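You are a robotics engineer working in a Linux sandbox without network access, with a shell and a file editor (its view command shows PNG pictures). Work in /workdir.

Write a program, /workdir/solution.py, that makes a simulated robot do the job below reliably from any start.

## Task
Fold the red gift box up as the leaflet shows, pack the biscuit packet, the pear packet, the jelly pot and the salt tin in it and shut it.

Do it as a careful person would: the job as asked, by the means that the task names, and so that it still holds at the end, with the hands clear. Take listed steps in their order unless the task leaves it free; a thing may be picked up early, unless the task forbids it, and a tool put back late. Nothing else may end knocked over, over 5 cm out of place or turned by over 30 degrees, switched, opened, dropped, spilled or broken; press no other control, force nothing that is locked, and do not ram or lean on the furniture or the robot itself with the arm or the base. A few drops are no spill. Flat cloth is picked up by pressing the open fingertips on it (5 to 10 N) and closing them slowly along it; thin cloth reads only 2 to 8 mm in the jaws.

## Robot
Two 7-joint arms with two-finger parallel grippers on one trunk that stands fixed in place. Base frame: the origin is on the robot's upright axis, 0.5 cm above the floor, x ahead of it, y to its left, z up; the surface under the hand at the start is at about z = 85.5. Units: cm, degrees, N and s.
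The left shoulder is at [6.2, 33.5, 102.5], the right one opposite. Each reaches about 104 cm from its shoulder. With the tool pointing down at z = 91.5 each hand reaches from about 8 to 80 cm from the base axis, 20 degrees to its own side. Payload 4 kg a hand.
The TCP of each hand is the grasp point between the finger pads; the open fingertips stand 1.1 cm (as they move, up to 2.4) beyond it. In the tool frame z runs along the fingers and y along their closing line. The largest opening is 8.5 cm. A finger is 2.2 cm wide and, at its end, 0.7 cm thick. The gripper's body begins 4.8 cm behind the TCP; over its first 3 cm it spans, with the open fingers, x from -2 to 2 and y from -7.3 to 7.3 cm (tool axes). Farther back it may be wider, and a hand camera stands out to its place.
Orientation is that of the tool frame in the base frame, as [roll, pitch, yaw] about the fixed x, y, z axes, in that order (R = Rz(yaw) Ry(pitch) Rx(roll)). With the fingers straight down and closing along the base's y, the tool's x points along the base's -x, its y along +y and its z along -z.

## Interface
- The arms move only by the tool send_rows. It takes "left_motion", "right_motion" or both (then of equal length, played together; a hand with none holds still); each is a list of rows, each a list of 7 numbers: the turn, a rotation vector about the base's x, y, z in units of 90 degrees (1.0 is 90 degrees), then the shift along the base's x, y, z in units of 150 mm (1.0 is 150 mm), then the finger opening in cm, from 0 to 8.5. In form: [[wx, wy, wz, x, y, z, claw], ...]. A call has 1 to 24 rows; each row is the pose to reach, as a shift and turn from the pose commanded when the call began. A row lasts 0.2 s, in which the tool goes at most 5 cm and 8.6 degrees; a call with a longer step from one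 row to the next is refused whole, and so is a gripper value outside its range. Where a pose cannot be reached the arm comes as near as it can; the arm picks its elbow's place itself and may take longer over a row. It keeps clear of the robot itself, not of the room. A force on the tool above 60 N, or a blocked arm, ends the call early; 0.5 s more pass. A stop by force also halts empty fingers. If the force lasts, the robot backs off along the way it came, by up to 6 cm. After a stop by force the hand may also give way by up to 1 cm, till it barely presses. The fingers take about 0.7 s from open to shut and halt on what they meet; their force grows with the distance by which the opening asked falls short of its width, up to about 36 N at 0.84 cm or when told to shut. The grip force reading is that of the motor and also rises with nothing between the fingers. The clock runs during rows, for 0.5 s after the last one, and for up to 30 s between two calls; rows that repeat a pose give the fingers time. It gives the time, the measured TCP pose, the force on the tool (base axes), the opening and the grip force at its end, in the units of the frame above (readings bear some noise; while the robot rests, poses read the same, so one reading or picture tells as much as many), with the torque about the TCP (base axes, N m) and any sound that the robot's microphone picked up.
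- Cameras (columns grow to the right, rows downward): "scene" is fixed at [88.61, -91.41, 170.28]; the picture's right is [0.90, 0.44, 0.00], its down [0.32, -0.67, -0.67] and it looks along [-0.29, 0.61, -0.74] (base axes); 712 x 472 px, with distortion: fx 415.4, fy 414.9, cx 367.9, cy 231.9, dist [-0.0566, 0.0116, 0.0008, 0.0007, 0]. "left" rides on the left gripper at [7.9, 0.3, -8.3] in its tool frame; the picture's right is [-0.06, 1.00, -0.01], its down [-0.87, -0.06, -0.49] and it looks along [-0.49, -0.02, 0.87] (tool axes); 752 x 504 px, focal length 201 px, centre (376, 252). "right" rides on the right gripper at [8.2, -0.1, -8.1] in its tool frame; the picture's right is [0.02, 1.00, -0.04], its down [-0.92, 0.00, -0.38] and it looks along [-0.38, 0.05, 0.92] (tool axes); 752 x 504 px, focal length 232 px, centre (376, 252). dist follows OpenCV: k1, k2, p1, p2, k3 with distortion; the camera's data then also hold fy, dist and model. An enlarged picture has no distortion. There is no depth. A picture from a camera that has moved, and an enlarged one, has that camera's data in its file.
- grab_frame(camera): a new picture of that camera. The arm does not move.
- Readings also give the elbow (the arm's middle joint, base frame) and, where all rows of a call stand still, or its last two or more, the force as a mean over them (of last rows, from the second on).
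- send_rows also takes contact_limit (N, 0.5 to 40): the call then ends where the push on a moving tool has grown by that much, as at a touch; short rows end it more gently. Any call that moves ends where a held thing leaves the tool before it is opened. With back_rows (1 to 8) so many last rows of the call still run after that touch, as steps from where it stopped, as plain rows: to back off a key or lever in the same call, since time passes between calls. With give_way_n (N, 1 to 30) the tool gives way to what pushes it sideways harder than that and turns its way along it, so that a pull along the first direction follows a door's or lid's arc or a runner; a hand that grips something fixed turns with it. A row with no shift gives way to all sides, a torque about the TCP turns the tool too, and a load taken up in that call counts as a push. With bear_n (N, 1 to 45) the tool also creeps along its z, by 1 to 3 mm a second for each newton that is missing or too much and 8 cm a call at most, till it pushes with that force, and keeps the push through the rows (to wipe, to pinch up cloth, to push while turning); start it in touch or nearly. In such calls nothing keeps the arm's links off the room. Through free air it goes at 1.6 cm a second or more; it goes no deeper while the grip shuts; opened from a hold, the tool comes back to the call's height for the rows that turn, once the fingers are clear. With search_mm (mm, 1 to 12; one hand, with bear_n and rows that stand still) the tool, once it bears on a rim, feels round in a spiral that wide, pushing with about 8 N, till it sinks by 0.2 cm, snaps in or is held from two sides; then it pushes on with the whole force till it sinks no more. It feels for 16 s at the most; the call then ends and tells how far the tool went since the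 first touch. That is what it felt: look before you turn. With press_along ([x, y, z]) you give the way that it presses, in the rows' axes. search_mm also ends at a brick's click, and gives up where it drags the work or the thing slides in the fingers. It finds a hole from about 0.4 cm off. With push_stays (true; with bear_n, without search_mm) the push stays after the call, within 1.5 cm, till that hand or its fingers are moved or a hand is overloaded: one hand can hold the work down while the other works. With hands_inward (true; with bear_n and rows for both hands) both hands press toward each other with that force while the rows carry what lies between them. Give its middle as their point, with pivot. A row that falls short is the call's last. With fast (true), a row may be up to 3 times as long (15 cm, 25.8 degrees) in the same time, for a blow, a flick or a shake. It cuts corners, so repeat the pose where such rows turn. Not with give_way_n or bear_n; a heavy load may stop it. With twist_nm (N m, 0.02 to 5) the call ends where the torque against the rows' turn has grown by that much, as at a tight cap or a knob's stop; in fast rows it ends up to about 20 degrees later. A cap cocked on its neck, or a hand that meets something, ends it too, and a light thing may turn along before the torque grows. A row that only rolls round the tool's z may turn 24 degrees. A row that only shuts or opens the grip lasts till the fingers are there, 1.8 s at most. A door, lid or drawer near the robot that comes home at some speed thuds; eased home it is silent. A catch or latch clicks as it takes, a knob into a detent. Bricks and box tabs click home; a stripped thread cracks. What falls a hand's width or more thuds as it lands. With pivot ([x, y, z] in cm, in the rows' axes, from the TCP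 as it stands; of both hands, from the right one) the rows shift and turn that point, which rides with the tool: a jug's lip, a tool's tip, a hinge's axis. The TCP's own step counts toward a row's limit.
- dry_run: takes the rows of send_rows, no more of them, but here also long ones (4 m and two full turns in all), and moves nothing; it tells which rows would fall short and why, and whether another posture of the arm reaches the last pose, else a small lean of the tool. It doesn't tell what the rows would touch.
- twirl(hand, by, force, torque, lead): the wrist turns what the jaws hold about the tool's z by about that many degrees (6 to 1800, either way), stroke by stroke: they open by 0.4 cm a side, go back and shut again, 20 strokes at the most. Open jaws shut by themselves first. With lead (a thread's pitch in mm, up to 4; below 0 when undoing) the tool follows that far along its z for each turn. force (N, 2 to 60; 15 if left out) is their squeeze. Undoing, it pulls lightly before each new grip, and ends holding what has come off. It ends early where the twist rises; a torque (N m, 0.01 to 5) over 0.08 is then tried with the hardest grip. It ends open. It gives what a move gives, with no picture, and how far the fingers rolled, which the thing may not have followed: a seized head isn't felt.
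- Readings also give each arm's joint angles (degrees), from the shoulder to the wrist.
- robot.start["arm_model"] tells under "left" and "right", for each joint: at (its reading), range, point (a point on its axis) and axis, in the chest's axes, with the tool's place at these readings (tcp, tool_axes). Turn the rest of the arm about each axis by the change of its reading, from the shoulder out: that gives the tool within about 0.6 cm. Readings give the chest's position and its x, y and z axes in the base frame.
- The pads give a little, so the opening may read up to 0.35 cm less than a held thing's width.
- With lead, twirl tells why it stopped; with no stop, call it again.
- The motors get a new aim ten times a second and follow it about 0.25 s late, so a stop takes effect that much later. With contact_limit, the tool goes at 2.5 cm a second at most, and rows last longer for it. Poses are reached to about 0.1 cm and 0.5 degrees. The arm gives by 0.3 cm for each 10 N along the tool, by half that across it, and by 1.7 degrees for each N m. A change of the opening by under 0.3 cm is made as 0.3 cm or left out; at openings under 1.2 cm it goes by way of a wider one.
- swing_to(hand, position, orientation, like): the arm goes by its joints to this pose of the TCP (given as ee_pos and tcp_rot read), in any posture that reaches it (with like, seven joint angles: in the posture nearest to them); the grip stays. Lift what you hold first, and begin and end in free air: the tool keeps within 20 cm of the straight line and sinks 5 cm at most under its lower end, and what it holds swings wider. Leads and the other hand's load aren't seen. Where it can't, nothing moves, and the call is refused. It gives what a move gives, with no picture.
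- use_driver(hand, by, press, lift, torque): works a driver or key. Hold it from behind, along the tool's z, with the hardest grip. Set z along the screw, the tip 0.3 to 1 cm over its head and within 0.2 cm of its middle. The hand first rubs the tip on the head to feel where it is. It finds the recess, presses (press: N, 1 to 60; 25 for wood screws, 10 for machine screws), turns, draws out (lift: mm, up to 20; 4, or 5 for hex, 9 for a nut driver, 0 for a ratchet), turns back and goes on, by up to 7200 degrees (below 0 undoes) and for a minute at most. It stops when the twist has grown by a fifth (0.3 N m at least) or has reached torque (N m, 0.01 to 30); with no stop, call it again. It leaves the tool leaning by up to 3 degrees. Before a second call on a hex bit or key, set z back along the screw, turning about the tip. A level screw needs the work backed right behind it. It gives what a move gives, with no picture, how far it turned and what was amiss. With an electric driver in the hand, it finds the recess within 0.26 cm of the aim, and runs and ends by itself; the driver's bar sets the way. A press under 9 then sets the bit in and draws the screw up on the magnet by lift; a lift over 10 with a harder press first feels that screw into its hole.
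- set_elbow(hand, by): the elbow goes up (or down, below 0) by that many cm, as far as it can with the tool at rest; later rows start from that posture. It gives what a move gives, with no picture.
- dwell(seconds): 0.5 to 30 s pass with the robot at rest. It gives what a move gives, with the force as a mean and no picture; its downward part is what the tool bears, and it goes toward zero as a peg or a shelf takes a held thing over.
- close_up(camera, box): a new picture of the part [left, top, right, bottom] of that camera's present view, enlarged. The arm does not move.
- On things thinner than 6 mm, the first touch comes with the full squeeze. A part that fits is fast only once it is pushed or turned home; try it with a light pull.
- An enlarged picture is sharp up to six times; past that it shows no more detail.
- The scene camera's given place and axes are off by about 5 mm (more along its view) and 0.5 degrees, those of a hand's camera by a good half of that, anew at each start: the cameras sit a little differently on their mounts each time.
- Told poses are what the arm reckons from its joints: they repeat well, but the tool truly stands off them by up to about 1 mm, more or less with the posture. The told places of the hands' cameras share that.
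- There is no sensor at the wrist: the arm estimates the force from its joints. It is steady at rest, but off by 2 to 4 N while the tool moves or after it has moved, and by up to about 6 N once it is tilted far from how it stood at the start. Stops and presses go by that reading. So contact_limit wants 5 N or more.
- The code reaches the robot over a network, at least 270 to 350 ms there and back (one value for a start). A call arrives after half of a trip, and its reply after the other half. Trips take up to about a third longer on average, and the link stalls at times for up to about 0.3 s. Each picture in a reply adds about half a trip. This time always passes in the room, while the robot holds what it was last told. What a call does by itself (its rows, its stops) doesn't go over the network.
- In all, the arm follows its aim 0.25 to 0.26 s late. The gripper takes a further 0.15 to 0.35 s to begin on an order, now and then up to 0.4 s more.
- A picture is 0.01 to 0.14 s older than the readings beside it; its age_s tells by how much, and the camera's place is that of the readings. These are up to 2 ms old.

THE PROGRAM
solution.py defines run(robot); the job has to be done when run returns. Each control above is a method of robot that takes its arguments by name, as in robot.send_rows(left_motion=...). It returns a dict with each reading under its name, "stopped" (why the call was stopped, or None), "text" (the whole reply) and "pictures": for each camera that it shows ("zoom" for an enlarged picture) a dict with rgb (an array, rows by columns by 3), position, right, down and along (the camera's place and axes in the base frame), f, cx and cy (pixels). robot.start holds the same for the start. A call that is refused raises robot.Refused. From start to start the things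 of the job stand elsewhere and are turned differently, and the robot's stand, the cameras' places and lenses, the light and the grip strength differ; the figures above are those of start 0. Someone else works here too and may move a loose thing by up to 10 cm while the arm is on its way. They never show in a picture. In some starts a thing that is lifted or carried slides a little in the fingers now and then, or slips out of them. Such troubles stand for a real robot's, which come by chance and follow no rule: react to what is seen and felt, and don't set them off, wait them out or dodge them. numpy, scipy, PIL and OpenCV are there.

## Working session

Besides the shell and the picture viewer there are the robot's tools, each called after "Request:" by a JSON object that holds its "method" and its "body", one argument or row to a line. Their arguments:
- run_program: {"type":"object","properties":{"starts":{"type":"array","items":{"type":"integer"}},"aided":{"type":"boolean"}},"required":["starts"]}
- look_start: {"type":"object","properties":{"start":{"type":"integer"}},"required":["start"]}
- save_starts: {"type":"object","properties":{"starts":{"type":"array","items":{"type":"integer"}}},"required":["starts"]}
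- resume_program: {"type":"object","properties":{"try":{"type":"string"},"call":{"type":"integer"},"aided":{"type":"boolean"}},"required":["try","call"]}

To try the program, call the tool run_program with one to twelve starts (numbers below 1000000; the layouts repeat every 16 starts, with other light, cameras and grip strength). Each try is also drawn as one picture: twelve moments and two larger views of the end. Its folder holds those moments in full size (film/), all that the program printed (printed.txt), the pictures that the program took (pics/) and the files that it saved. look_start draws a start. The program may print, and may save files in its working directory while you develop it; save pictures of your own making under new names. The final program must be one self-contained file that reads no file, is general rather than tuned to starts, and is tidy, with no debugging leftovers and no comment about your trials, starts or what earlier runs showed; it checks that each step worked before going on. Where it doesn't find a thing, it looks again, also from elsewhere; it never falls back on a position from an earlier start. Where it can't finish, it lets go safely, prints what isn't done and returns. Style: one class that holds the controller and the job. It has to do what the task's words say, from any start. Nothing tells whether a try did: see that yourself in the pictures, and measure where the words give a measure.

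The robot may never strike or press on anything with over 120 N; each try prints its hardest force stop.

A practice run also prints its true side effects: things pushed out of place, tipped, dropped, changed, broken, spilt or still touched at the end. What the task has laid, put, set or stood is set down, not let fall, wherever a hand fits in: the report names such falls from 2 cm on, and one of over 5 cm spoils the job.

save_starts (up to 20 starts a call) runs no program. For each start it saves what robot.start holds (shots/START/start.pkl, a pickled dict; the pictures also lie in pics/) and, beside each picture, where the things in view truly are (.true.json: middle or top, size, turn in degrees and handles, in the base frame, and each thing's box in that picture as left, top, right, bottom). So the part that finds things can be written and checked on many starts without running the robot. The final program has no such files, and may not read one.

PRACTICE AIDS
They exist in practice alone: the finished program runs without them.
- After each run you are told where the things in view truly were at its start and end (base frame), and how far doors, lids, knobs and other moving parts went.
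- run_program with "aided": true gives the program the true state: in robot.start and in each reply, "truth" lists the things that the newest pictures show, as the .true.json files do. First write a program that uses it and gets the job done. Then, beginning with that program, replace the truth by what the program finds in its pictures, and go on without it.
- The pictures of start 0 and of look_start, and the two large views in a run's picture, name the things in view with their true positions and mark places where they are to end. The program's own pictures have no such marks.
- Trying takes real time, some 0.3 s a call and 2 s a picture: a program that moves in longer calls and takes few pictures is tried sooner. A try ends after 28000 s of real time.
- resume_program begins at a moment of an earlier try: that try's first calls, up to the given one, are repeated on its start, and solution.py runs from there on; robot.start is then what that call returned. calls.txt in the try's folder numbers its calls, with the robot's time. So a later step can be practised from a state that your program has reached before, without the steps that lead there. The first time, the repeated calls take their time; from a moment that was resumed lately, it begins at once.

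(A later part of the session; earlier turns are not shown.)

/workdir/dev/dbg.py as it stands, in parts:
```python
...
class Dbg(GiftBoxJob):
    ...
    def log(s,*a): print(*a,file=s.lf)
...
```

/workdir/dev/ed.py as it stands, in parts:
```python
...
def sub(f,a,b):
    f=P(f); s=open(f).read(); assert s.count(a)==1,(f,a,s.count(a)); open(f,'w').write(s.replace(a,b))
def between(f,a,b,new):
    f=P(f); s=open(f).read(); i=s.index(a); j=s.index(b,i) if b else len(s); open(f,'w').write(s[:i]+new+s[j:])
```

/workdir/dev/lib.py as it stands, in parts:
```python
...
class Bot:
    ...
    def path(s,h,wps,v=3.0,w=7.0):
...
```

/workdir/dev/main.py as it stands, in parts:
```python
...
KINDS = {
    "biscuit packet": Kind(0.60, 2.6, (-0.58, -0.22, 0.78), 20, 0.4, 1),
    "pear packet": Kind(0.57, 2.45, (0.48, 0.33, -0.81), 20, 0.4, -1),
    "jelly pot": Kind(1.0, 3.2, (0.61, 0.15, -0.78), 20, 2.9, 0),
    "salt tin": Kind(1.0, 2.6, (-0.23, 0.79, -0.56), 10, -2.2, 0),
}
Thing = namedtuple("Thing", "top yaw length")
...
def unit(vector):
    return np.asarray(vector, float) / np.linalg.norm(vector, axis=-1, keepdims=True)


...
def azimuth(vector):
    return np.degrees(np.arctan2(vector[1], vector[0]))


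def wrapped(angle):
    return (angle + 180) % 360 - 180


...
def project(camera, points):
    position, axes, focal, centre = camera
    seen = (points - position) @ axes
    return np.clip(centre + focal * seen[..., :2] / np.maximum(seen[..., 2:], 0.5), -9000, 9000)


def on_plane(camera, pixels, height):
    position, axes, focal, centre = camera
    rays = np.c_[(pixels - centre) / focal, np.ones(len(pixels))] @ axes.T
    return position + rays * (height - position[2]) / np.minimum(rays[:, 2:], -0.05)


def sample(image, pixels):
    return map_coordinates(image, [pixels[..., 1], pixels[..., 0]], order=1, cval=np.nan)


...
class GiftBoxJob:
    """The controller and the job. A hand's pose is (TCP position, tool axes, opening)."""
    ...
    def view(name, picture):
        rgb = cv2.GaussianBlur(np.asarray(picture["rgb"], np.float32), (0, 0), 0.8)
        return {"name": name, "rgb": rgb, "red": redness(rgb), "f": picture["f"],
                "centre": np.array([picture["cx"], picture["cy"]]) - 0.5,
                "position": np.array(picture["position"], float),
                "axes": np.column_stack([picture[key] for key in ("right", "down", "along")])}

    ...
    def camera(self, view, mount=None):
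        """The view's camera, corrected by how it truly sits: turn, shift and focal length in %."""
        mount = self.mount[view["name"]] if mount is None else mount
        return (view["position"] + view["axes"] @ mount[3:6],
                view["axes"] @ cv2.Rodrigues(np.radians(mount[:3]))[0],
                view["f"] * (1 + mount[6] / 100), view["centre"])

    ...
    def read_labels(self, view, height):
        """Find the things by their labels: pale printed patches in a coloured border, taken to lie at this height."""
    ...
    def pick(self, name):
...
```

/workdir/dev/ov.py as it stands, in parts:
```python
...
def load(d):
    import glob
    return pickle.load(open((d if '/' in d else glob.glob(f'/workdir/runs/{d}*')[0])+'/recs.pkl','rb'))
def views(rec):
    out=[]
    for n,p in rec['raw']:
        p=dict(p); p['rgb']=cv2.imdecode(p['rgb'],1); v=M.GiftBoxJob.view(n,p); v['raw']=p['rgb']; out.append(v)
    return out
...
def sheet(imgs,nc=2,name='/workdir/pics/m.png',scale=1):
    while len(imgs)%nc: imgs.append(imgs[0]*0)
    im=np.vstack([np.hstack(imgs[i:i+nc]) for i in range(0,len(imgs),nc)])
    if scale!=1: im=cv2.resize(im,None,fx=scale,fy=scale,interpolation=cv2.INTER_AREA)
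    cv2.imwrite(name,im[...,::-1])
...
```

View /workdir/runs/054_start46/film.png

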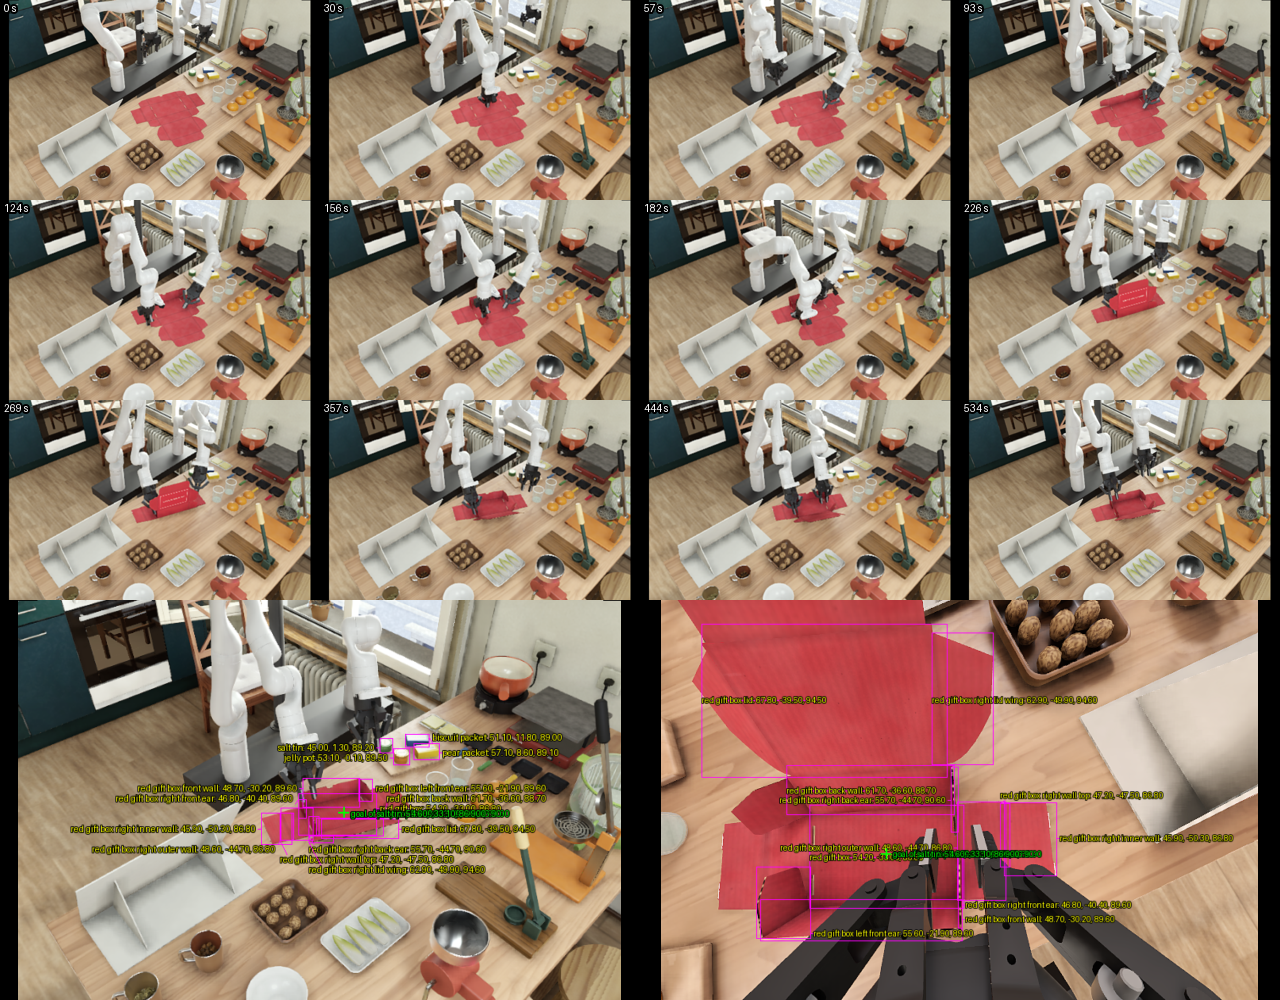

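```bash
cd /workdir; cat runs/054_start46/printed.txt; sed -n 140,150p runs/054_start46/calls.txt | cut -c1-200; grep -n "make_room\|sight_things" runs/054_start35/log.txt | head -2;  n=$(grep "sight_things" runs/054_start35/log.txt | head -1 | cut -d' ' -f1); W=200 ./lg 054_start35 $n 999
```

```text
Stopped: the left side doesn't roll over. Not done: fold its walls, crease its lid, make room for packing, pack the biscuit packet, pack the pear packet, pack the jelly pot, pack the salt tin, shut the box.
140 373.8 s send_rows
141 375.1 s send_rows
142 376.9 s send_rows
143 379.0 s send_rows
144 380.1 s send_rows
145 384.5 s send_rows
146 387.4 s send_rows
147 389.2 s send_rows
148 391.9 s send_rows
149 399.9 s send_rows
150 408.8 s dwell
259:238 sight_things/sight_things box[-0.1,0.2,0.4]t0
261:240 sight_things/sight_things box[-0.1,0.2,0.4]t0
239 hop/travel l[-6.3,41.0,16.6] F[-2,0,0] g0.0 D47 box[-0.1,0.2,0.4]t0
SIGHT salt[0.04, -0.06, -0.06]L0.06 bisc[0.0, -0.03, -0.08]L-0.10y0 jell[-0.04, -0.07, 0.0]L-0.04 pear[-0.01, -0.05, -0.1]L-0.12y0
241 slide/ease r[-2.1,-9.7,2.3] F[2,2,0] g0.65 D31
242 make_room/slide r[-4.8,-9.6,2.3] F[0,2,0] g0.65 D30 box[-0.4,-0.5,-13.6]t1
243 slide/press r[-2.2,-9.8,2.2] F[-1,1,12] g0.65 D30 box[-0.3,-0.0,1.1]t0
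244 let_go/ease r[-2.2,-9.8,2.3] F[-1,3,-1] g0.65 D30 box[-0.3,-0.0,1.1]t0
245 let_go/grip r[-2.2,-9.8,2.2] F[0,2,-2] g2.51 D30
246 make_room/let_go r[-4.2,-9.8,11.7] F[0,0,-1] g2.51 D34
247 park/travel r[3.9,-17.9,24.0] F[2,1,-1] g0.0 D56
LOOK [0.15, -0.01, -0.46] moved [-0.3, 0.1, 0.5] []
250 hop/travel l[-10.2,32.3,9.4] F[-1,0,2] g5.74 D55
251 hop/travel l[-10.2,32.3,9.5] F[-1,-1,2] g5.74 D55
UNMOVED True bisc[0.05, -0.05, -0.08]L-0.10y-0
253 pick/travel l[-10.1,32.0,9.5] F[-1,0,-1] g5.74 D52
254 pick/travel l[-10.1,32.0,5.9] F[-2,0,-2] g5.74 D48
UNMOVED True bisc[-0.05, -0.01, -0.08]L-0.10y-0
256 pick l[-10.1,32.0,2.5] F[-1,1,1] g5.74 D47
UNMOVED True bisc[-0.03, -0.02, -0.08]L-0.10y0
258 squeeze/grip l[-10.1,31.9,2.3] F[-2,1,1] g4.65 D47
259 squeeze/grip l[-10.1,31.9,2.3] F[-2,1,1] g4.5/6.0 D47
INHAND [-0.07  0.01  0.44]
261 put/carry l[-1.8,9.3,9.3] F[0,-2,-1] g4.5/5.8 D58 bisc[-2.6,9.3,9.5]y1t0
262 put/carry l[1.2,4.3,9.2] F[1,1,-1] g4.5/6.0 D63 bisc[0.5,4.3,9.4]y1t0
INHAND [-0.08  0.03  0.33]
LOOK [0.16, 0.11, -0.53] moved [-0.0, -0.1, 0.1] []
266 put/carry l[1.2,4.3,4.2] F[1,-1,1] g4.5/6.1 D61 bisc[0.5,4.4,4.4]y0t0
267 put/set_down l[1.2,4.3,1.2] F[-1,-1,3] g4.5/6.4 D60 box[0.1,0.3,-0.5]t0 bisc[0.5,4.4,1.6]y0t0
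268 set_down/grip l[1.2,4.3,1.2] F[-1,-2,2] g5.36 D60 box[-0.1,0.7,-1.5]t0 bisc[0.5,4.7,1.6]y-1t0
269 put l[1.2,4.3,9.2] F[1,-1,0] g5.36 D63 box[-0.1,0.7,-1.5]t0
UNMOVED True bisc[-0.17, -0.08, -0.08]L-0.10y-0
271 travel l[-3.0,19.0,9.9] F[-1,-1,0] g3.04 D55 box[-0.1,0.7,-1.5]t0
272 hop/travel l[-18.5,34.2,9.5] F[0,-1,0] g6.17 D35 box[-0.1,0.7,-1.5]t0
UNMOVED True pear[-0.03, -0.05, -0.1]L-0.12y0
274 pick/travel l[-18.4,34.2,6.1] F[0,-1,0] g6.17 D33 box[-0.1,0.7,-1.5]t0
UNMOVED True pear[-0.03, -0.05, -0.1]L-0.12y-0
276 pick l[-18.4,34.2,2.6] F[0,-1,1] g6.17 D31 box[-0.1,0.7,-1.5]t0
UNMOVED True pear[0.0, -0.07, -0.1]L-0.12y-0
278 squeeze/grip l[-18.3,34.2,2.2] F[0,-1,1] g4.25 D31 box[-0.1,0.7,-1.5]t0
279 squeeze/grip l[-18.3,34.2,2.2] F[0,-1,2] g4.15/8.6 D31 box[-0.1,0.7,-1.5]t0
INHAND [0.32 0.04 0.73]
281 put/carry l[-2.5,6.4,9.3] F[-1,2,0] g4.15/9.0 D59 box[-0.1,0.7,-1.5]t0 pear[-2.7,6.5,9.5]y0t0
282 put/carry l[0.6,-4.4,9.3] F[0,0,1] g4.15/8.5 D68 box[-0.1,0.7,-1.5]t0 pear[0.4,-4.4,9.5]y0t0
INHAND [0.29 0.09 0.63]
LOOK [0.13, 0.05, -0.67] moved [-0.1, 0.7, -0.9] []
286 put/carry l[0.7,-4.3,4.3] F[-1,-1,1] g4.15/8.5 D66 pear[0.5,-4.3,4.5]y1t0
287 put/set_down l[0.7,-4.3,1.3] F[1,-1,3] g4.15/8.6 D65 bisc[0.4,3.8,1.6]y0t0 pear[0.5,-4.3,1.5]y1t0
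288 set_down/grip l[0.6,-4.4,1.3] F[1,-1,2] g4.99 D65 box[-0.2,-0.5,1.3]t0 bisc[0.1,3.5,1.6]y1t0 pear[0.2,-4.6,1.5]y2t0
289 put l[0.5,-4.4,9.3] F[-1,-1,-1] g4.99 D67 box[-0.2,-0.5,1.3]t0
UNMOVED True pear[-0.04, -0.11, -0.13]L-0.12y0
291 spread_packets/travel l[0.6,-0.1,9.0] F[0,0,0] g0.0 D67 box[-0.2,-0.5,1.3]t0
292 spread_packets l[0.6,-0.2,4.1] F[1,1,1] g0.0 D65 box[-0.2,-0.5,1.3]t0
293 spread_packets l[0.6,-0.2,0.8] F[-1,1,1] g0.0 D64 box[-0.2,-0.5,1.3]t0
294 spread_packets l[0.6,-0.2,0.8] F[0,0,2] g5.61 D64 box[-0.2,-0.5,1.3]t0 bisc[0.2,6.3,1.6]y-1t0 pear[0.2,-6.5,1.5]y1t0
295 spread_packets/grip l[0.7,-0.2,0.5] F[-1,0,3] g3.01 D64 box[-0.2,-0.5,1.3]t0
296 spread_packets l[0.6,-0.2,8.9] F[0,0,2] g3.01 D67 box[-0.2,-0.5,1.3]t0
297 travel l[-3.0,19.0,10.0] F[-1,-1,1] g3.01 D55 box[-0.2,-0.5,1.3]t0
298 hop/travel l[-16.1,23.7,9.5] F[-1,0,0] g6.67 D40 box[-0.2,-0.5,1.3]t0
UNMOVED True jell[-0.09, -0.04, 0.0]L-0.04
300 pick/travel l[-16.2,23.7,6.0] F[0,0,0] g6.67 D38 box[-0.2,-0.5,1.3]t0
UNMOVED True jell[-0.09, -0.05, 0.0]L-0.04
302 pick l[-16.1,23.7,2.6] F[0,-1,1] g6.67 D36 box[-0.2,-0.5,1.3]t0
UNMOVED True jell[-0.07, -0.09, 0.0]L-0.04
304 squeeze/grip l[-16.0,23.7,2.2] F[0,-1,1] g4.8 D36 box[-0.2,-0.5,1.3]t0
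305 squeeze/grip l[-16.0,23.7,2.2] F[0,-1,1] g4.65/18.1 D36 box[-0.2,-0.5,1.3]t0
INHAND [0.51 0.08 0.03]
307 put/carry l[-0.8,-0.1,9.3] F[0,0,-1] g4.65/17.6 D64 box[-0.2,-0.5,1.3]t0 jell[-1.1,-0.1,9.9]y17t0
308 put/carry l[0.6,-0.2,9.3] F[0,0,-1] g4.65/18.2 D65 box[-0.2,-0.5,1.3]t0 jell[0.4,-0.1,9.9]y18t0
INHAND [ 0.72  0.03 -0.26]
LOOK [0.17, -0.01, -0.02] moved [-0.4, -0.4, 1.3] []
312 put/carry l[3.1,-0.2,4.0] F[-2,-2,-1] g4.65/17.2 D65 jell[2.9,-0.2,4.6]y17t0
313 put/set_down l[3.1,-0.2,1.2] F[0,0,2] g4.65/17.4 D64 jell[2.8,-0.1,1.8]y17t0 !STOP stopped in row 10 (left hand): the force on the tool changed by as muc
314 set_down/grip l[3.1,-0.2,1.3] F[0,0,1] g5.42 D64 pear[0.4,-6.3,1.5]y-3t0
315 put l[0.4,-0.2,9.1] F[0,0,-1] g5.42 D64
UNMOVED True jell[-0.05, -0.11, 0.02]L-0.04
317 travel l[-3.0,19.0,10.0] F[1,-1,1] g3.04 D54
318 hop/travel l[-8.8,24.9,9.5] F[0,0,2] g6.85 D50
UNMOVED True salt[-0.01, -0.08, -0.06]L0.06
320 pick/travel l[-8.8,24.8,6.0] F[-1,0,2] g6.85 D48
UNMOVED True salt[-0.01, -0.03, -0.06]L0.06
322 pick l[-8.9,24.8,2.4] F[1,-1,2] g6.85 D46
UNMOVED True salt[-0.04, -0.08, -0.06]L0.06
324 squeeze/grip l[-8.8,24.8,2.1] F[0,-1,2] g4.96 D46
325 squeeze/grip l[-8.8,24.8,2.0] F[0,-1,2] g4.77/2.2 D46
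326 squeeze/grip l[-8.8,24.8,2.0] F[0,-1,2] g4.77/14.5 D46
INHAND [0.31 0.08 0.34]
328 put/carry l[-2.1,-0.2,9.1] F[-1,-1,1] g4.77/14.4 D67 salt[-2.1,-0.2,9.5]y59t0
INHAND [0.18 0.09 0.46]
LOOK [0.19, -0.02, -0.08] moved [-0.0, 0.0, 0.1] []
332 put/carry l[-2.1,-0.2,4.2] F[1,0,0] g4.77/14.9 D66 salt[-2.0,-0.1,4.7]y59t0
333 put/set_down l[-2.1,-0.2,1.3] F[0,0,-1] g4.77/14.6 D65 salt[-2.0,-0.1,1.7]y59t0
334 set_down/grip l[-2.1,-0.2,1.4] F[1,0,0] g5.64 D65 pear[0.4,-6.5,1.5]y-0t0 salt[-2.0,-0.1,1.5]y60t0
335 put l[-2.1,-0.2,9.5] F[-1,-1,0] g5.64 D67
UNMOVED True salt[-0.06, -0.14, 0.02]L0.06
337 travel l[-3.2,19.0,10.0] F[0,-2,1] g3.04 D54
338 park/travel r[4.0,-18.0,24.0] F[1,-1,-1] g0.0 D55
339 park/travel l[-7.1,24.0,16.0] F[1,0,0] g0.0 D47
LOOK [0.07, 0.02, -0.15] moved [0.1, -0.1, 0.1] [('LID', -23, None)]
343 lower_lid/travel r[15.0,-0.1,24.3] F[0,0,-2] g0.0 D65
344 lower_lid/travel r[15.0,-0.1,24.2] F[0,0,-2] g0.0 D65
345 lower_lid r[15.0,-0.1,14.7] F[0,-1,-2] g0.0 D60
346 lower_lid r[0.2,-0.1,13.2] F[1,0,-2] g0.0 D47 BW=91 LID=42 pear[-0.0,-6.4,1.5]y-1t0 jell[2.6,-0.2,1.8]y16t0 salt[-2.4,-0.2,1.5]y60t0
347 lower_lid r[-2.7,-0.1,7.5] F[1,0,-1] g0.0 D42 LID=82
349 lower_lid r[7.0,-0.1,19.2] F[0,-1,-1] g0.0 D56 LID=51
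350 park/travel r[4.0,-18.0,23.9] F[1,1,-1] g0.0 D55
351 park/travel l[-7.1,24.0,16.0] F[0,1,0] g0.0 D47
LOOK [0.15, -0.0, -0.1] moved [-0.3, 0.0, -1.1] [('LID', 54, 51.1)]
355 tuck_in/travel r[8.6,0.2,14.0] F[0,0,0] g0.0 D58
356 tuck_in r[7.5,0.0,3.0] F[0,0,-1] g0.0 D53
357 tuck_in/travel l[-8.8,0.0,17.0] F[-2,0,2] g0.0 D60
358 tuck_in l[-6.3,0.0,7.3] F[-2,0,2] g0.0 D57 LID=70 TF=103 box[0.3,0.0,-0.1]t0 salt[-1.9,-0.1,1.5]y61t0
359 tuck_in l[-7.4,-0.0,6.5] F[-2,0,-2] g0.0 D56 LID=74 TF=100 box[0.3,0.0,-0.1]t0
360 tuck_in l[-6.0,-0.0,15.6] F[0,0,-1] g0.0 D61 box[0.3,0.0,-0.1]t0
361 tuck_in r[8.7,-0.0,14.0] F[0,0,0] g0.0 D58 box[0.3,0.0,-0.1]t0
362 park/travel r[4.9,-18.0,23.9] F[-1,0,-1] g0.0 D56 box[0.3,0.0,-0.1]t0
363 park/travel l[-7.1,24.0,16.0] F[0,-1,1] g0.0 D47 box[0.3,0.0,-0.1]t0
LOOK [0.15, -0.0, -0.5] moved [0.2, 0.0, 0.4] [('LID', 75, 73.8)]
367 press_lid/travel l[-1.1,0.0,13.2] F[0,-1,0] g0.0 D63
368 press_lid l[-3.7,0.0,5.9] F[0,1,2] g0.0 D59 LID=92 TF=88
370 press_lid l[-1.1,0.0,13.2] F[0,-1,-2] g0.0 D63
371 park/travel r[4.9,-18.0,24.0] F[-1,1,-2] g0.0 D56
372 park/travel l[-7.1,24.0,16.0] F[1,1,-1] g0.0 D47
373 lid_angle/look RI=89
LOOK [0.15, -0.01, -0.34] moved [0.0, 0.0, -0.2] [('LID', 87, 91.5)]
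```

```bash
cd /workdir; n=$(grep "sight_things" runs/054_start32/log.txt | head -1 | cut -d' ' -f1); grep -n SIGHT runs/054_start32/log.txt | head -1; sed -n '/SIGHT/,$p' runs/054_start32/log.txt | sed -e "s/ J\[[^]]*\]//" | head -50 | cut -c1-200; cat dev/ov.py; cat dev/t_lab.py
```

```text
265:SIGHT pear[0.13, 0.04, 0.03]L-0.17y1 jell[0.07, -0.03, 0.02]L-0.04 bisc[0.08, -0.02, 0.11]L-0.07y-1 salt[0.14, 0.02, 0.1]L0.06
SIGHT pear[0.13, 0.04, 0.03]L-0.17y1 jell[0.07, -0.03, 0.02]L-0.04 bisc[0.08, -0.02, 0.11]L-0.07y-1 salt[0.14, 0.02, 0.1]L0.06
244 slide/ease r[-2.1,-10.0,2.7] F[0,1,2] g0.63 D39
245 make_room/slide r[-2.0,-19.2,2.8] F[-1,1,2] g0.63 D33 box[0.0,-9.3,0.4]t0
246 slide/press r[-2.2,-10.0,2.7] F[3,0,10] g0.63 D33
247 let_go/ease r[-2.2,-10.0,2.9] F[0,0,1] g0.63 D33
248 let_go/grip r[-2.2,-10.0,2.9] F[0,0,1] g2.52 D33
249 make_room/let_go r[-4.2,-10.0,12.4] F[0,0,0] g2.52 D37
250 park/travel r[4.0,-18.0,24.0] F[-1,-1,1] g0.0 D56
251 make_room/look
252 look/locate
LOOK [-0.06, -0.06, -0.49] moved [-0.0, -0.1, 0.7] []
253 hop/travel l[5.4,34.4,9.7] F[-1,-1,0] g6.77 D48
254 unmoved/unmoved
UNMOVED True bisc[0.05, -0.06, 0.11]L-0.07y-0
255 pick/travel l[5.3,34.4,6.3] F[0,0,-2] g6.77 D47
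256 unmoved/unmoved
UNMOVED True bisc[0.07, -0.06, 0.11]L-0.07y-0
257 pick l[5.3,34.4,2.7] F[0,0,0] g6.77 D45
258 unmoved/unmoved
UNMOVED True bisc[0.11, -0.04, 0.11]L-0.07y-0
259 squeeze/grip l[5.4,34.4,2.3] F[0,0,-1] g4.77 D45
260 squeeze/grip l[5.4,34.4,2.3] F[0,0,-1] g4.66/5.6 D45
261 in_hand/in_hand
INHAND [0.31 0.03 0.65]
262 put/carry l[-0.9,4.2,9.1] F[-1,-1,-2] g4.66/4.6 D54 bisc[-1.2,4.2,9.3]y-0t0
263 put/carry l[0.6,4.1,9.2] F[-1,0,-2] g4.66/4.9 D55 bisc[0.3,4.1,9.4]y-0t0
264 in_hand/in_hand
INHAND None
265 put/look
266 look/locate
LOOK [-0.03, 0.03, -0.75] moved [-0.0, -0.1, 0.3] []
267 put/carry l[0.6,4.1,4.2] F[0,0,0] g4.66/4.9 D53 bisc[0.4,4.2,4.4]y-1t0
268 put/set_down l[0.6,4.1,1.3] F[0,1,0] g4.66/4.7 D52 bisc[0.4,4.2,1.5]y-1t0
269 set_down/grip l[0.6,4.1,1.3] F[0,1,0] g5.44 D52 box[-0.2,0.5,-0.8]t0 bisc[0.2,4.4,1.5]y-1t0
270 put l[0.5,4.2,9.4] F[0,0,-2] g5.44 D55 box[-0.2,0.5,-1.8]t0
271 unmoved/unmoved box[-0.2,0.5,-1.8]t0
UNMOVED False bisc[0.13, -0.28, 0.09]L-0.07y1
272  l[0.5,4.1,15.4] F[-1,2,-2] g5.44 D58 box[-0.2,0.5,-1.8]t0
273 hop/travel l[-7.9,4.0,24.5] F[0,0,-1] g0.0 D62 box[-0.2,0.5,-1.8]t0
274 sight_things/sight_things box[-0.2,0.5,-1.8]t0
275 hop/travel l[-2.0,12.1,24.5] F[0,0,-1] g0.0 D62 box[-0.2,0.5,-1.8]t0
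276 sight_things/sight_things box[-0.2,0.5,-1.8]t0
SIGHT pear[0.02, -0.03, 0.25]L-0.29y0 jell[-0.01, -0.11, 0.2]L0.05 salt[0.06, -0.02, 0.14]L0.04
277 hop/travel l[-7.9,4.0,24.5] F[0,1,-2] g0.0 D62 box[-0.2,0.5,-1.8]t0
278 sight_things/sight_things box[-0.2,0.5,-1.8]t0
279 hop/travel l[-2.0,12.1,24.5] F[0,1,-1] g0.0 D62 box[-0.2,0.5,-1.8]t0
280 sight_things/sight_things box[-0.2,0.5,-1.8]t0
SIGHT pear[0.07, 0.1, 0.01]L-0.20y0 jell[-0.03, 0.01, 0.01]L0.07 salt[0.03, 0.13, -0.03]L0.04
281 hop/travel l[-8.2,14.4,24.5] F[0,0,-1] g0.0 D58 box[-0.2,0.5,-1.8]t0
282 sight_things/sight_things box[-0.2,0.5,-1.8]t0
import sys,pickle,types
sys.path.insert(0,'/workdir/dev')
import main as M, numpy as np, cv2
def job(rec):
    j=M.GiftBoxJob.__new__(M.GiftBoxJob)
    j.edges={n:M.edge_points(p[3]) for n,p in M.PANELS.items()}
    for k,v in pickle.loads(pickle.dumps(rec['state'])).items(): setattr(j,k,v)
    if not hasattr(j,'locked'):
        j.locked={'floor'}
        for h in ('left','right'):
            if j.folds[h+' lining']>80: j.locked|={'front','back'}|{f'{h} {k}' for k in ('wall','rim','lining','front ear','back ear')}; j.folds.update(front=89.,back=88.5)
    j.things={k:M.Thing(*v) for k,v in j.things.items()}
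    return j
def load(d):
    import glob
    return pickle.load(open((d if '/' in d else glob.glob(f'/workdir/runs/{d}*')[0])+'/recs.pkl','rb'))
def views(rec):
    out=[]
    for n,p in rec['raw']:
        p=dict(p); p['rgb']=cv2.imdecode(p['rgb'],1); v=M.GiftBoxJob.view(n,p); v['raw']=p['rgb']; out.append(v)
    return out
def draw(j,v,box,folds,col,img=None):
    img=v['raw'].copy() if img is None else img
    cam=j.camera(v)
    for n,(t,s) in j.assemble(box,folds).items():
        pts=j.edges[n][0]@t.T+s
        ok=(pts-cam[0])@cam[1][:,2]>1
        for p in M.project(cam,pts[ok]): cv2.circle(img,tuple(int(x) for x in p),1,col,-1)
    return img
def sheet(imgs,nc=2,name='/workdir/pics/m.png',scale=1):
    while len(imgs)%nc: imgs.append(imgs[0]*0)
    im=np.vstack([np.hstack(imgs[i:i+nc]) for i in range(0,len(imgs),nc)])
    if scale!=1: im=cv2.resize(im,None,fx=scale,fy=scale,interpolation=cv2.INTER_AREA)
    cv2.imwrite(name,im[...,::-1])
if __name__=='__main__':
    imgs=[]
    for a in sys.argv[1:]:
        if not a.isdigit(): recs=load(a); continue
        r=next(r for r in recs if r['n']==int(a)); j=job(r); vs=views(r)
        tf={**j.folds,**r['tf']}
        if r['kind']=='locate': j.locate(vs,r['doubtful'])
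        for v in vs:
            im=draw(j,v,j.box,j.folds,(0,255,255))
            cv2.putText(im,a,(5,20),0,0.7,(255,255,0),2); imgs.append(im)
    sheet(imgs)
import json,pickle,glob,sys,time
sys.path.insert(0,'dev')
import main as M, numpy as np
j=M.GiftBoxJob.__new__(M.GiftBoxJob); j.mount={k:np.zeros(7) for k in ('left','right')}
for s in list(range(17))+[30,46]:
    st=pickle.load(open(f'shots/{s}/start.pkl','rb')); T={}
    for f in glob.glob(f'shots/{s}/pics/*.true.json'):
        d=json.load(open(f)); d=d if isinstance(d,list) else d.get('things',d)
        for t in d: T[t['name']]=t
    t0=time.time(); r=j.read_labels(j.view('left',st['pictures']['left']),T['red gift box']['centre'][2]+3.9)
    print(s,' '.join(f"{n[:4]} {np.linalg.norm(r[n].top[:2]-T[n]['centre'][:2]):.1f}/{r[n].length/T[n]['size'][0]:.2f}" if n in r else '---' for n in M.KINDS),f'{time.time()-t0:.1f}s')
```

```bash
cd /workdir; cat > dev/show.py <<'E'
import sys; sys.path.insert(0,'/workdir/dev')
import ov,cv2
imgs=[]
for a in sys.argv[1:]:
    if not a.isdigit(): recs=ov.load(a); continue
    r=next(r for r in recs if r['n']==int(a))
    for v in ov.views(r):
        im=v['raw'].copy(); cv2.putText(im,a,(5,20),0,0.7,(255,255,0),2); imgs.append(im)
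ov.sheet(imgs)
E
python3 dev/show.py 054_start32 264 271 276
```

```text
(no output)
```

View /workdir/pics/m.png

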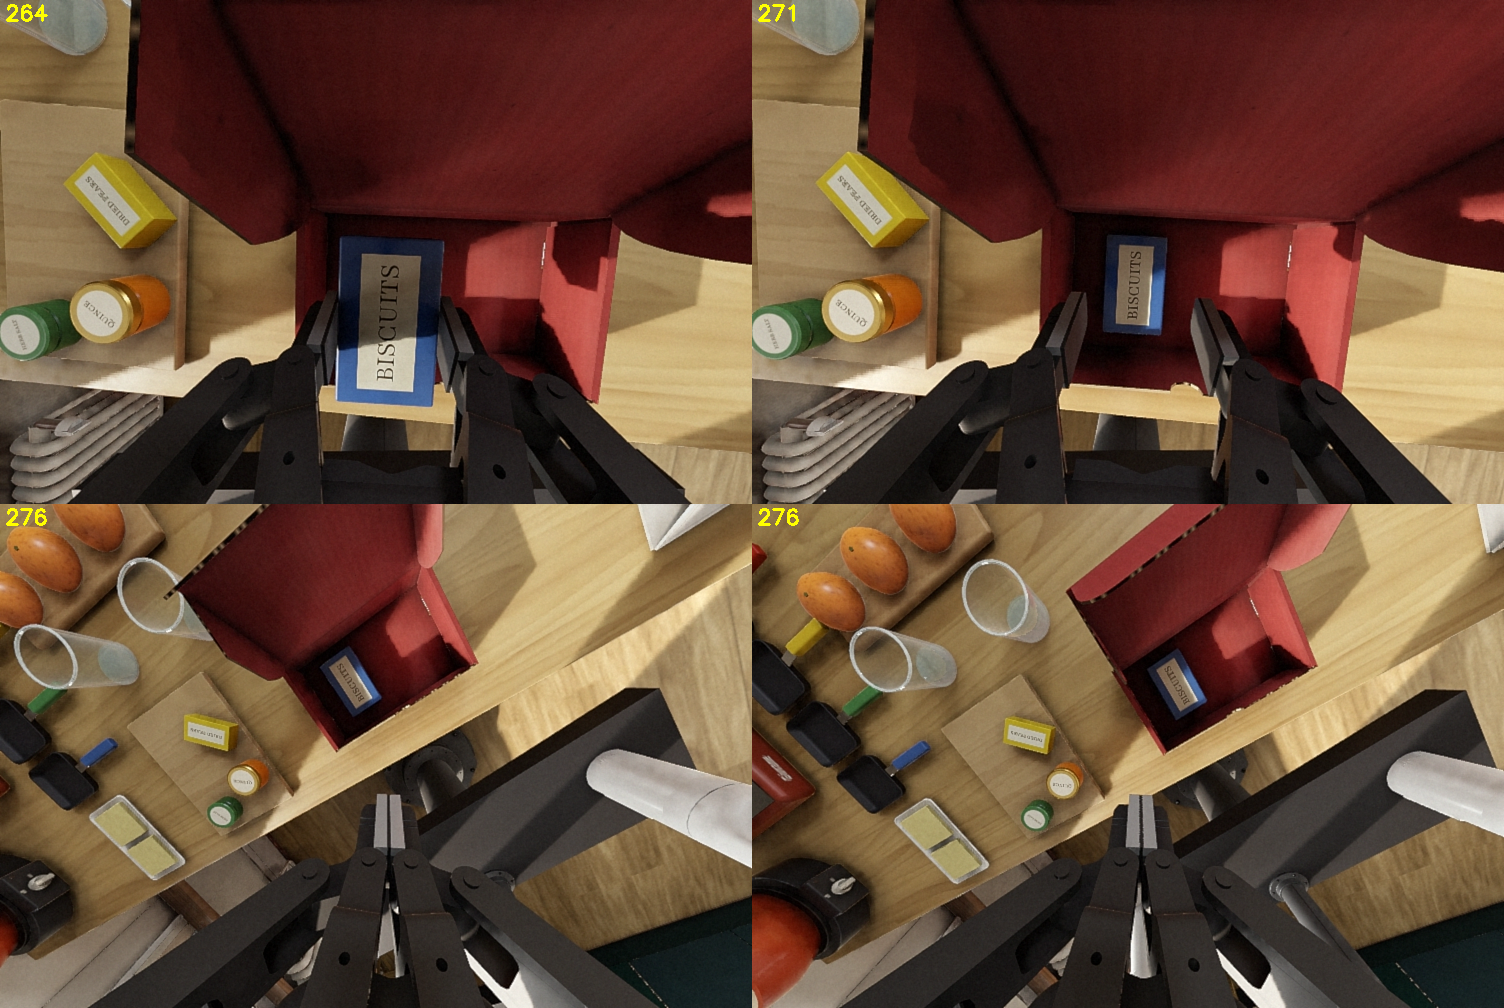

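```bash
cd /workdir; nproc; cat > dev/t_lab2.py <<'E'
import json,pickle,glob,sys,time,os
sys.path.insert(0,'/workdir/dev')
import main as M, numpy as np, ov, cv2
from multiprocessing import Pool
cv2.setNumThreads(1)
def data():
    D=[]
    for d in sorted(glob.glob('/workdir/runs/*')):
        if not os.path.exists(d+'/recs.pkl'): continue
        try: recs=ov.load(d)
        except Exception: continue
        for r in recs:
            if r['kind'] in ('sight','unmoved','hand') and r.get('ti'):
                for i,(n,p) in enumerate(r['raw']):
                    if n=='left': D.append((f"{d[14:]}:{r['n']}.{i}",p,r['state']['mount'],{k:t for k,t in r['ti'].items()},True))
    for d in sorted(glob.glob('/workdir/shots/*')):
        st=pickle.load(open(f'{d}/start.pkl','rb')); T={}
        for f in glob.glob(f'{d}/pics/*.true.json'):
            x=json.load(open(f)); x=x if isinstance(x,list) else x.get('things',x)
            for t in x:
                if t['name'] in M.KINDS: T[t['name']]=t
        D.append((d[9:],st['pictures']['left'],{'left':np.zeros(7)},T,False))
    return D
def one(e):
    tag,p,mount,T,enc=e
    p=dict(p)
    if enc: p['rgb']=cv2.imdecode(p['rgb'],1)
    j=M.GiftBoxJob.__new__(M.GiftBoxJob); j.mount=mount
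    v=j.view('left',p); cam=j.camera(v); out={}
    hs={n:t['foot_top_z'][1] if 'foot_top_z' in t else t['centre'][2]+t['size'][2]/2 for n,t in T.items()}
    t0=time.time(); R={}
    for n,t in T.items():
        top=np.r_[t['centre'][:2],hs[n]]; px=M.project(cam,top)
        key=round(hs[n]/4)
        if key not in R: R[key]=(hs[n],j.read_labels(v,hs[n]))
        h,r=R[key]
        inside=25<px[0]<727 and 25<px[1]<479
        if n in r:
            s=(hs[n]-cam[0][2])/(h-cam[0][2]); q=cam[0]+(r[n].top-cam[0])*s
            out[n]=(np.linalg.norm(q-top),r[n].length*s/t['size'][0],M.wrapped(2*(r[n].yaw-t['yaw']))/2 if M.KINDS[n].slim<1 else 0,np.linalg.norm(top-cam[0]),px)
        elif inside: out[n]=(None,None,None,np.linalg.norm(top-cam[0]),px)
    return tag,out,(time.time()-t0)/max(1,len(R))
if __name__=='__main__':
    D=data()
    with Pool() as P: R=P.map(one,D)
    pickle.dump(R,open('/tmp/lab.pkl','wb'))
    print(len(R),'pictures; time',np.mean([r[2] for r in R]))
    for grp in ('0','shots'):
      for n in M.KINDS:
        E=[(t,o[n]) for t,o,_ in R if n in o and t.startswith(grp)]
        f=np.array([e[:4] for t,e in E if e[0] is not None and e[0]<1.2])
        print(grp,n,len(f),'of',len(E),'err',np.percentile(f[:,0],[50,95]).round(2),'len',np.percentile(f[:,1],[2,50,98]).round(3),'yaw',np.abs(f[:,2]).max().round(1))
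        print('   wrong',[(t,round(e[0],1)) for t,e in E if e[0] is not None and e[0]>=1.2])
        if '-v' in sys.argv: print('   missed',[f'{t}@{e[3]:.0f}' for t,e in E if e[0] is None and e[3]<45])
E
./build; python3 dev/t_lab2.py
```

```text
2
135 pictures; time 0.07108048597971599
0 biscuit packet 51 of 95 err [0.1  0.19] len [0.949 0.992 1.   ] yaw 5.3
   wrong []
0 pear packet 82 of 91 err [0.14 0.29] len [0.882 0.977 0.989] yaw 12.0
   wrong [('041_start0:226.0', np.float64(46.9)), ('041_start0:239.0', np.float64(7.6))]
0 jelly pot 81 of 96 err [0.11 0.22] len [0.967 1.001 1.039] yaw 0.0
   wrong []
0 salt tin 92 of 110 err [0.12 0.22] len [0.978 1.006 1.021] yaw 0.0
   wrong []
shots biscuit packet 19 of 19 err [0.28 0.57] len [0.925 0.972 1.003] yaw 1.2
   wrong []
shots pear packet 15 of 19 err [0.32 0.68] len [0.922 0.967 0.998] yaw 0.6
   wrong []
shots jelly pot 15 of 19 err [0.28 0.62] len [0.962 0.994 1.097] yaw 0.0
   wrong []
shots salt tin 18 of 19 err [0.24 0.58] len [0.917 0.998 1.019] yaw 0.0
   wrong []
```

```bash
cd /workdir; cp -r src src_bak2; cat dev/ed.py; python3 - <<'E'
import sys; sys.path.insert(0,'dev')
from ed import *
between('5_pack','    def read_labels','    def sight_things','''    def read_labels(self, view, height):
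        """Find the things by their labels: pale printed patches in a coloured border, taken to lie at this height."""
        camera, candidates, shades = self.camera(view), [], np.log(view["rgb"] + 8)

        def colours(points):
            pixels = project(camera, points)
            return np.column_stack([sample(shades[..., k], pixels) for k in range(3)])

        for name, kind in KINDS.items():
            hue = cv2.resize(shades @ np.float32(kind.tint), None, fx=2, fy=2)
            for level in np.arange(-0.6, 1.3, 0.05):
              for contour in cv2.findContours(np.uint8(hue < level), cv2.RETR_LIST, cv2.CHAIN_APPROX_NONE)[0]:
                if len(contour) < 80 or -cv2.contourArea(contour, True) < 0.9 * cv2.contourArea(cv2.convexHull(contour)):
                    continue
                outline = on_plane(camera, contour[::3, 0] / 2 - 0.25, height)
                m = cv2.moments(np.float32(outline[:, :2]))
                if not 3 < m["m00"] < 30:
                    continue
                top = np.array([m["m10"] / m["m00"], m["m01"] / m["m00"], height])
                (across, along), ways = np.linalg.eigh(np.array([[m["mu20"], m["mu11"]], [m["mu11"], m["mu02"]]]) / m["m00"])
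                outward = unit(outline - top)
                border, paper = colours(outline + 0.35 * outward), np.median(colours(outline - 0.25 * outward), axis=0)
                ink = min(colours(top + share * (outline - top))[:, 1].min() for share in (0.15, 0.3, 0.45))
                tint = border - paper
                contrast = -np.median(tint, axis=0).min()
                tint -= tint.mean(axis=1, keepdims=True)
                slim, length = (1, 5.55 * along ** 0.5) if kind.slim == 1 else (0.71 * kind.slim, 4.24 * along ** 0.5)
                if (abs(np.log((across / along) ** 0.5 / slim)) < 0.2 and contrast > 0.25 and ink < paper[1] - 0.08
                        and np.mean(tint @ kind.tint > 0.06) > 0.8 and unit(np.median(tint, axis=0)) @ kind.tint > 0.8):
                    off_middle = abs(level - (paper + np.median(border, axis=0)) @ kind.tint / 2)
                    candidates.append((off_middle, name, Thing(top, azimuth(ways[:, 1]), length)))
        return {name: thing for _, name, thing in sorted(candidates, key=lambda entry: -entry[0])}

''')
E
./build; python3 dev/t_lab2.py -v
```

```text
def P(f): return '/workdir/'+(f if '.' in f else f'src/{f}.py')
def sub(f,a,b):
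    f=P(f); s=open(f).read(); assert s.count(a)==1,(f,a,s.count(a)); open(f,'w').write(s.replace(a,b))
def between(f,a,b,new):
    f=P(f); s=open(f).read(); i=s.index(a); j=s.index(b,i) if b else len(s); open(f,'w').write(s[:i]+new+s[j:])
135 pictures; time 0.2629645989264971
0 biscuit packet 57 of 95 err [0.1  0.19] len [0.882 1.005 1.015] yaw 3.2
   wrong [('041_start0:226.1', np.float64(49.4)), ('041_start0:237.0', np.float64(25.9)), ('042_start0:229.0', np.float64(32.8)), ('054_start32:243.0', np.float64(51.2)), ('054_start36:336.0', np.float64(37.7))]
   missed ['041_start0:250.0@30', '041_start0:250.1@35', '041_start0:254.0@30', '041_start0:254.1@35', '041_start0:258.0@35', '041_start0:258.1@34', '041_start0:266.0@36', '041_start0:266.1@36', '041_start0:270.0@35', '041_start0:270.1@34', '041_start0:274.0@36', '041_start0:274.1@37', '041_start0:278.0@31', '041_start0:278.1@37', '041_start0:282.0@33', '041_start0:282.1@39', '041_start0:286.0@45', '054_start32:296.1@40', '054_start35:299.0@28', '054_start35:309.0@19', '054_start35:316.0@19', '054_start35:319.0@26', '054_start35:321.0@23', '054_start36:316.0@35', '054_start36:326.0@21', '054_start36:333.0@21', '054_start36:338.0@22', '054_start36:340.0@20', '054_start36:344.0@20']
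0 pear packet 81 of 91 err [0.13 0.28] len [0.796 0.998 1.018] yaw 9.6
   wrong [('041_start0:239.0', np.float64(7.6)), ('054_start32:280.0', np.float64(27.2)), ('054_start32:288.0', np.float64(27.2))]
   missed ['041_start0:286.0@40', '042_start0:233.0@15', '054_start32:254.0@21', '054_start32:258.0@15', '054_start32:261.0@15', '054_start35:257.0@15', '054_start35:260.0@15']
0 jelly pot 82 of 96 err [0.1  0.21] len [0.952 1.026 1.123] yaw 0.0
   wrong []
   missed ['041_start0:235.0@22', '041_start0:237.0@19', '041_start0:239.0@17', '041_start0:243.0@17', '042_start0:229.0@24', '042_start0:231.0@21', '042_start0:233.0@19', '042_start0:237.0@19', '054_start32:256.0@20', '054_start35:252.0@21', '054_start36:255.0@42', '054_start36:255.1@37', '054_start36:290.0@24', '054_start36:292.0@21']
0 salt tin 89 of 110 err [0.11 0.22] len [0.98  1.031 1.098] yaw 0.0
   wrong []
   missed ['041_start0:237.0@21', '041_start0:239.0@18', '041_start0:243.0@18', '041_start0:266.0@43', '041_start0:266.1@43', '041_start0:274.0@40', '041_start0:274.1@37', '041_start0:282.0@27', '042_start0:231.0@21', '042_start0:233.0@18', '042_start0:237.0@18', '042_start0:239.0@37', '042_start0:244.0@37', '054_start32:256.0@20', '054_start32:296.1@36', '054_start32:304.0@27', '054_start36:255.0@36', '054_start36:280.0@31', '054_start36:287.0@31', '054_start36:326.0@34', '054_start36:333.0@34']
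shots biscuit packet 17 of 19 err [0.26 0.64] len [0.872 0.954 1.013] yaw 0.8
   wrong []
   missed []
shots pear packet 16 of 19 err [0.3  0.67] len [0.942 0.991 1.025] yaw 0.9
   wrong []
   missed ['shots/16@40', 'shots/7@43']
shots jelly pot 14 of 19 err [0.29 0.64] len [0.936 1.008 1.095] yaw 0.0
   wrong [('shots/9', np.float64(45.4))]
   missed ['shots/0@45', 'shots/13@42', 'shots/2@43', 'shots/6@39']
shots salt tin 18 of 19 err [0.25 0.57] len [0.804 1.014 1.055] yaw 0.0
   wrong []
   missed ['shots/0@45']
```

```bash
cd /workdir; cat > dev/crops.py <<'E'
import sys,pickle; sys.path.insert(0,'/workdir/dev')
import t_lab2 as T, ov, cv2, numpy as np, main as M
D={e[0]:e for e in T.data()}; R=pickle.load(open('/tmp/lab.pkl','rb')); imgs=[]
for tag,o,_ in R:
    for n,e in o.items():
        if (e[0] is None and e[3]<45) if sys.argv[1]=='miss' else (e[0] is not None and (e[0]>1.2 or abs(e[1]-1)>0.09)):
            p=dict(D[tag][1]); im=cv2.imdecode(p['rgb'],1) if D[tag][4] else np.asarray(p['rgb'],np.uint8); px=e[4]
            if sys.argv[1]!='miss':
                p['rgb']=im; j=M.GiftBoxJob.__new__(M.GiftBoxJob); j.mount=D[tag][2]; v=j.view('left',p); t=D[tag][3][n]
                r=T.pick(j.read_labels(v,t['foot_top_z'][1] if 'foot_top_z' in t else 89.5),n,None)
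                if r: px=M.project(j.camera(v),r.top)
            c=cv2.getRectSubPix(im,(110,110),tuple(float(x) for x in px)); cv2.putText(c,n[:4]+tag[-9:],(0,10),0,0.36,(255,255,0),1); imgs.append(c)
ov.sheet(imgs,11)
E
cat >> dev/t_lab2.py <<'E'
E
python3 - <<'E'
import sys; sys.path.insert(0,'/workdir/dev')
from ed import *
sub('dev/t_lab2.py','def one(e):','def pick(r,n,near): return r.get(n)\ndef one(e):')
E
python3 dev/crops.py miss; cp pics/m.png pics/m1.png; python3 dev/crops.py wrong; python3 -c "
import cv2,numpy as np
cv2.imwrite('pics/m.png',np.vstack([cv2.imread('pics/m1.png'),cv2.imread('pics/m.png')]))"
```

```text
(no output)
```

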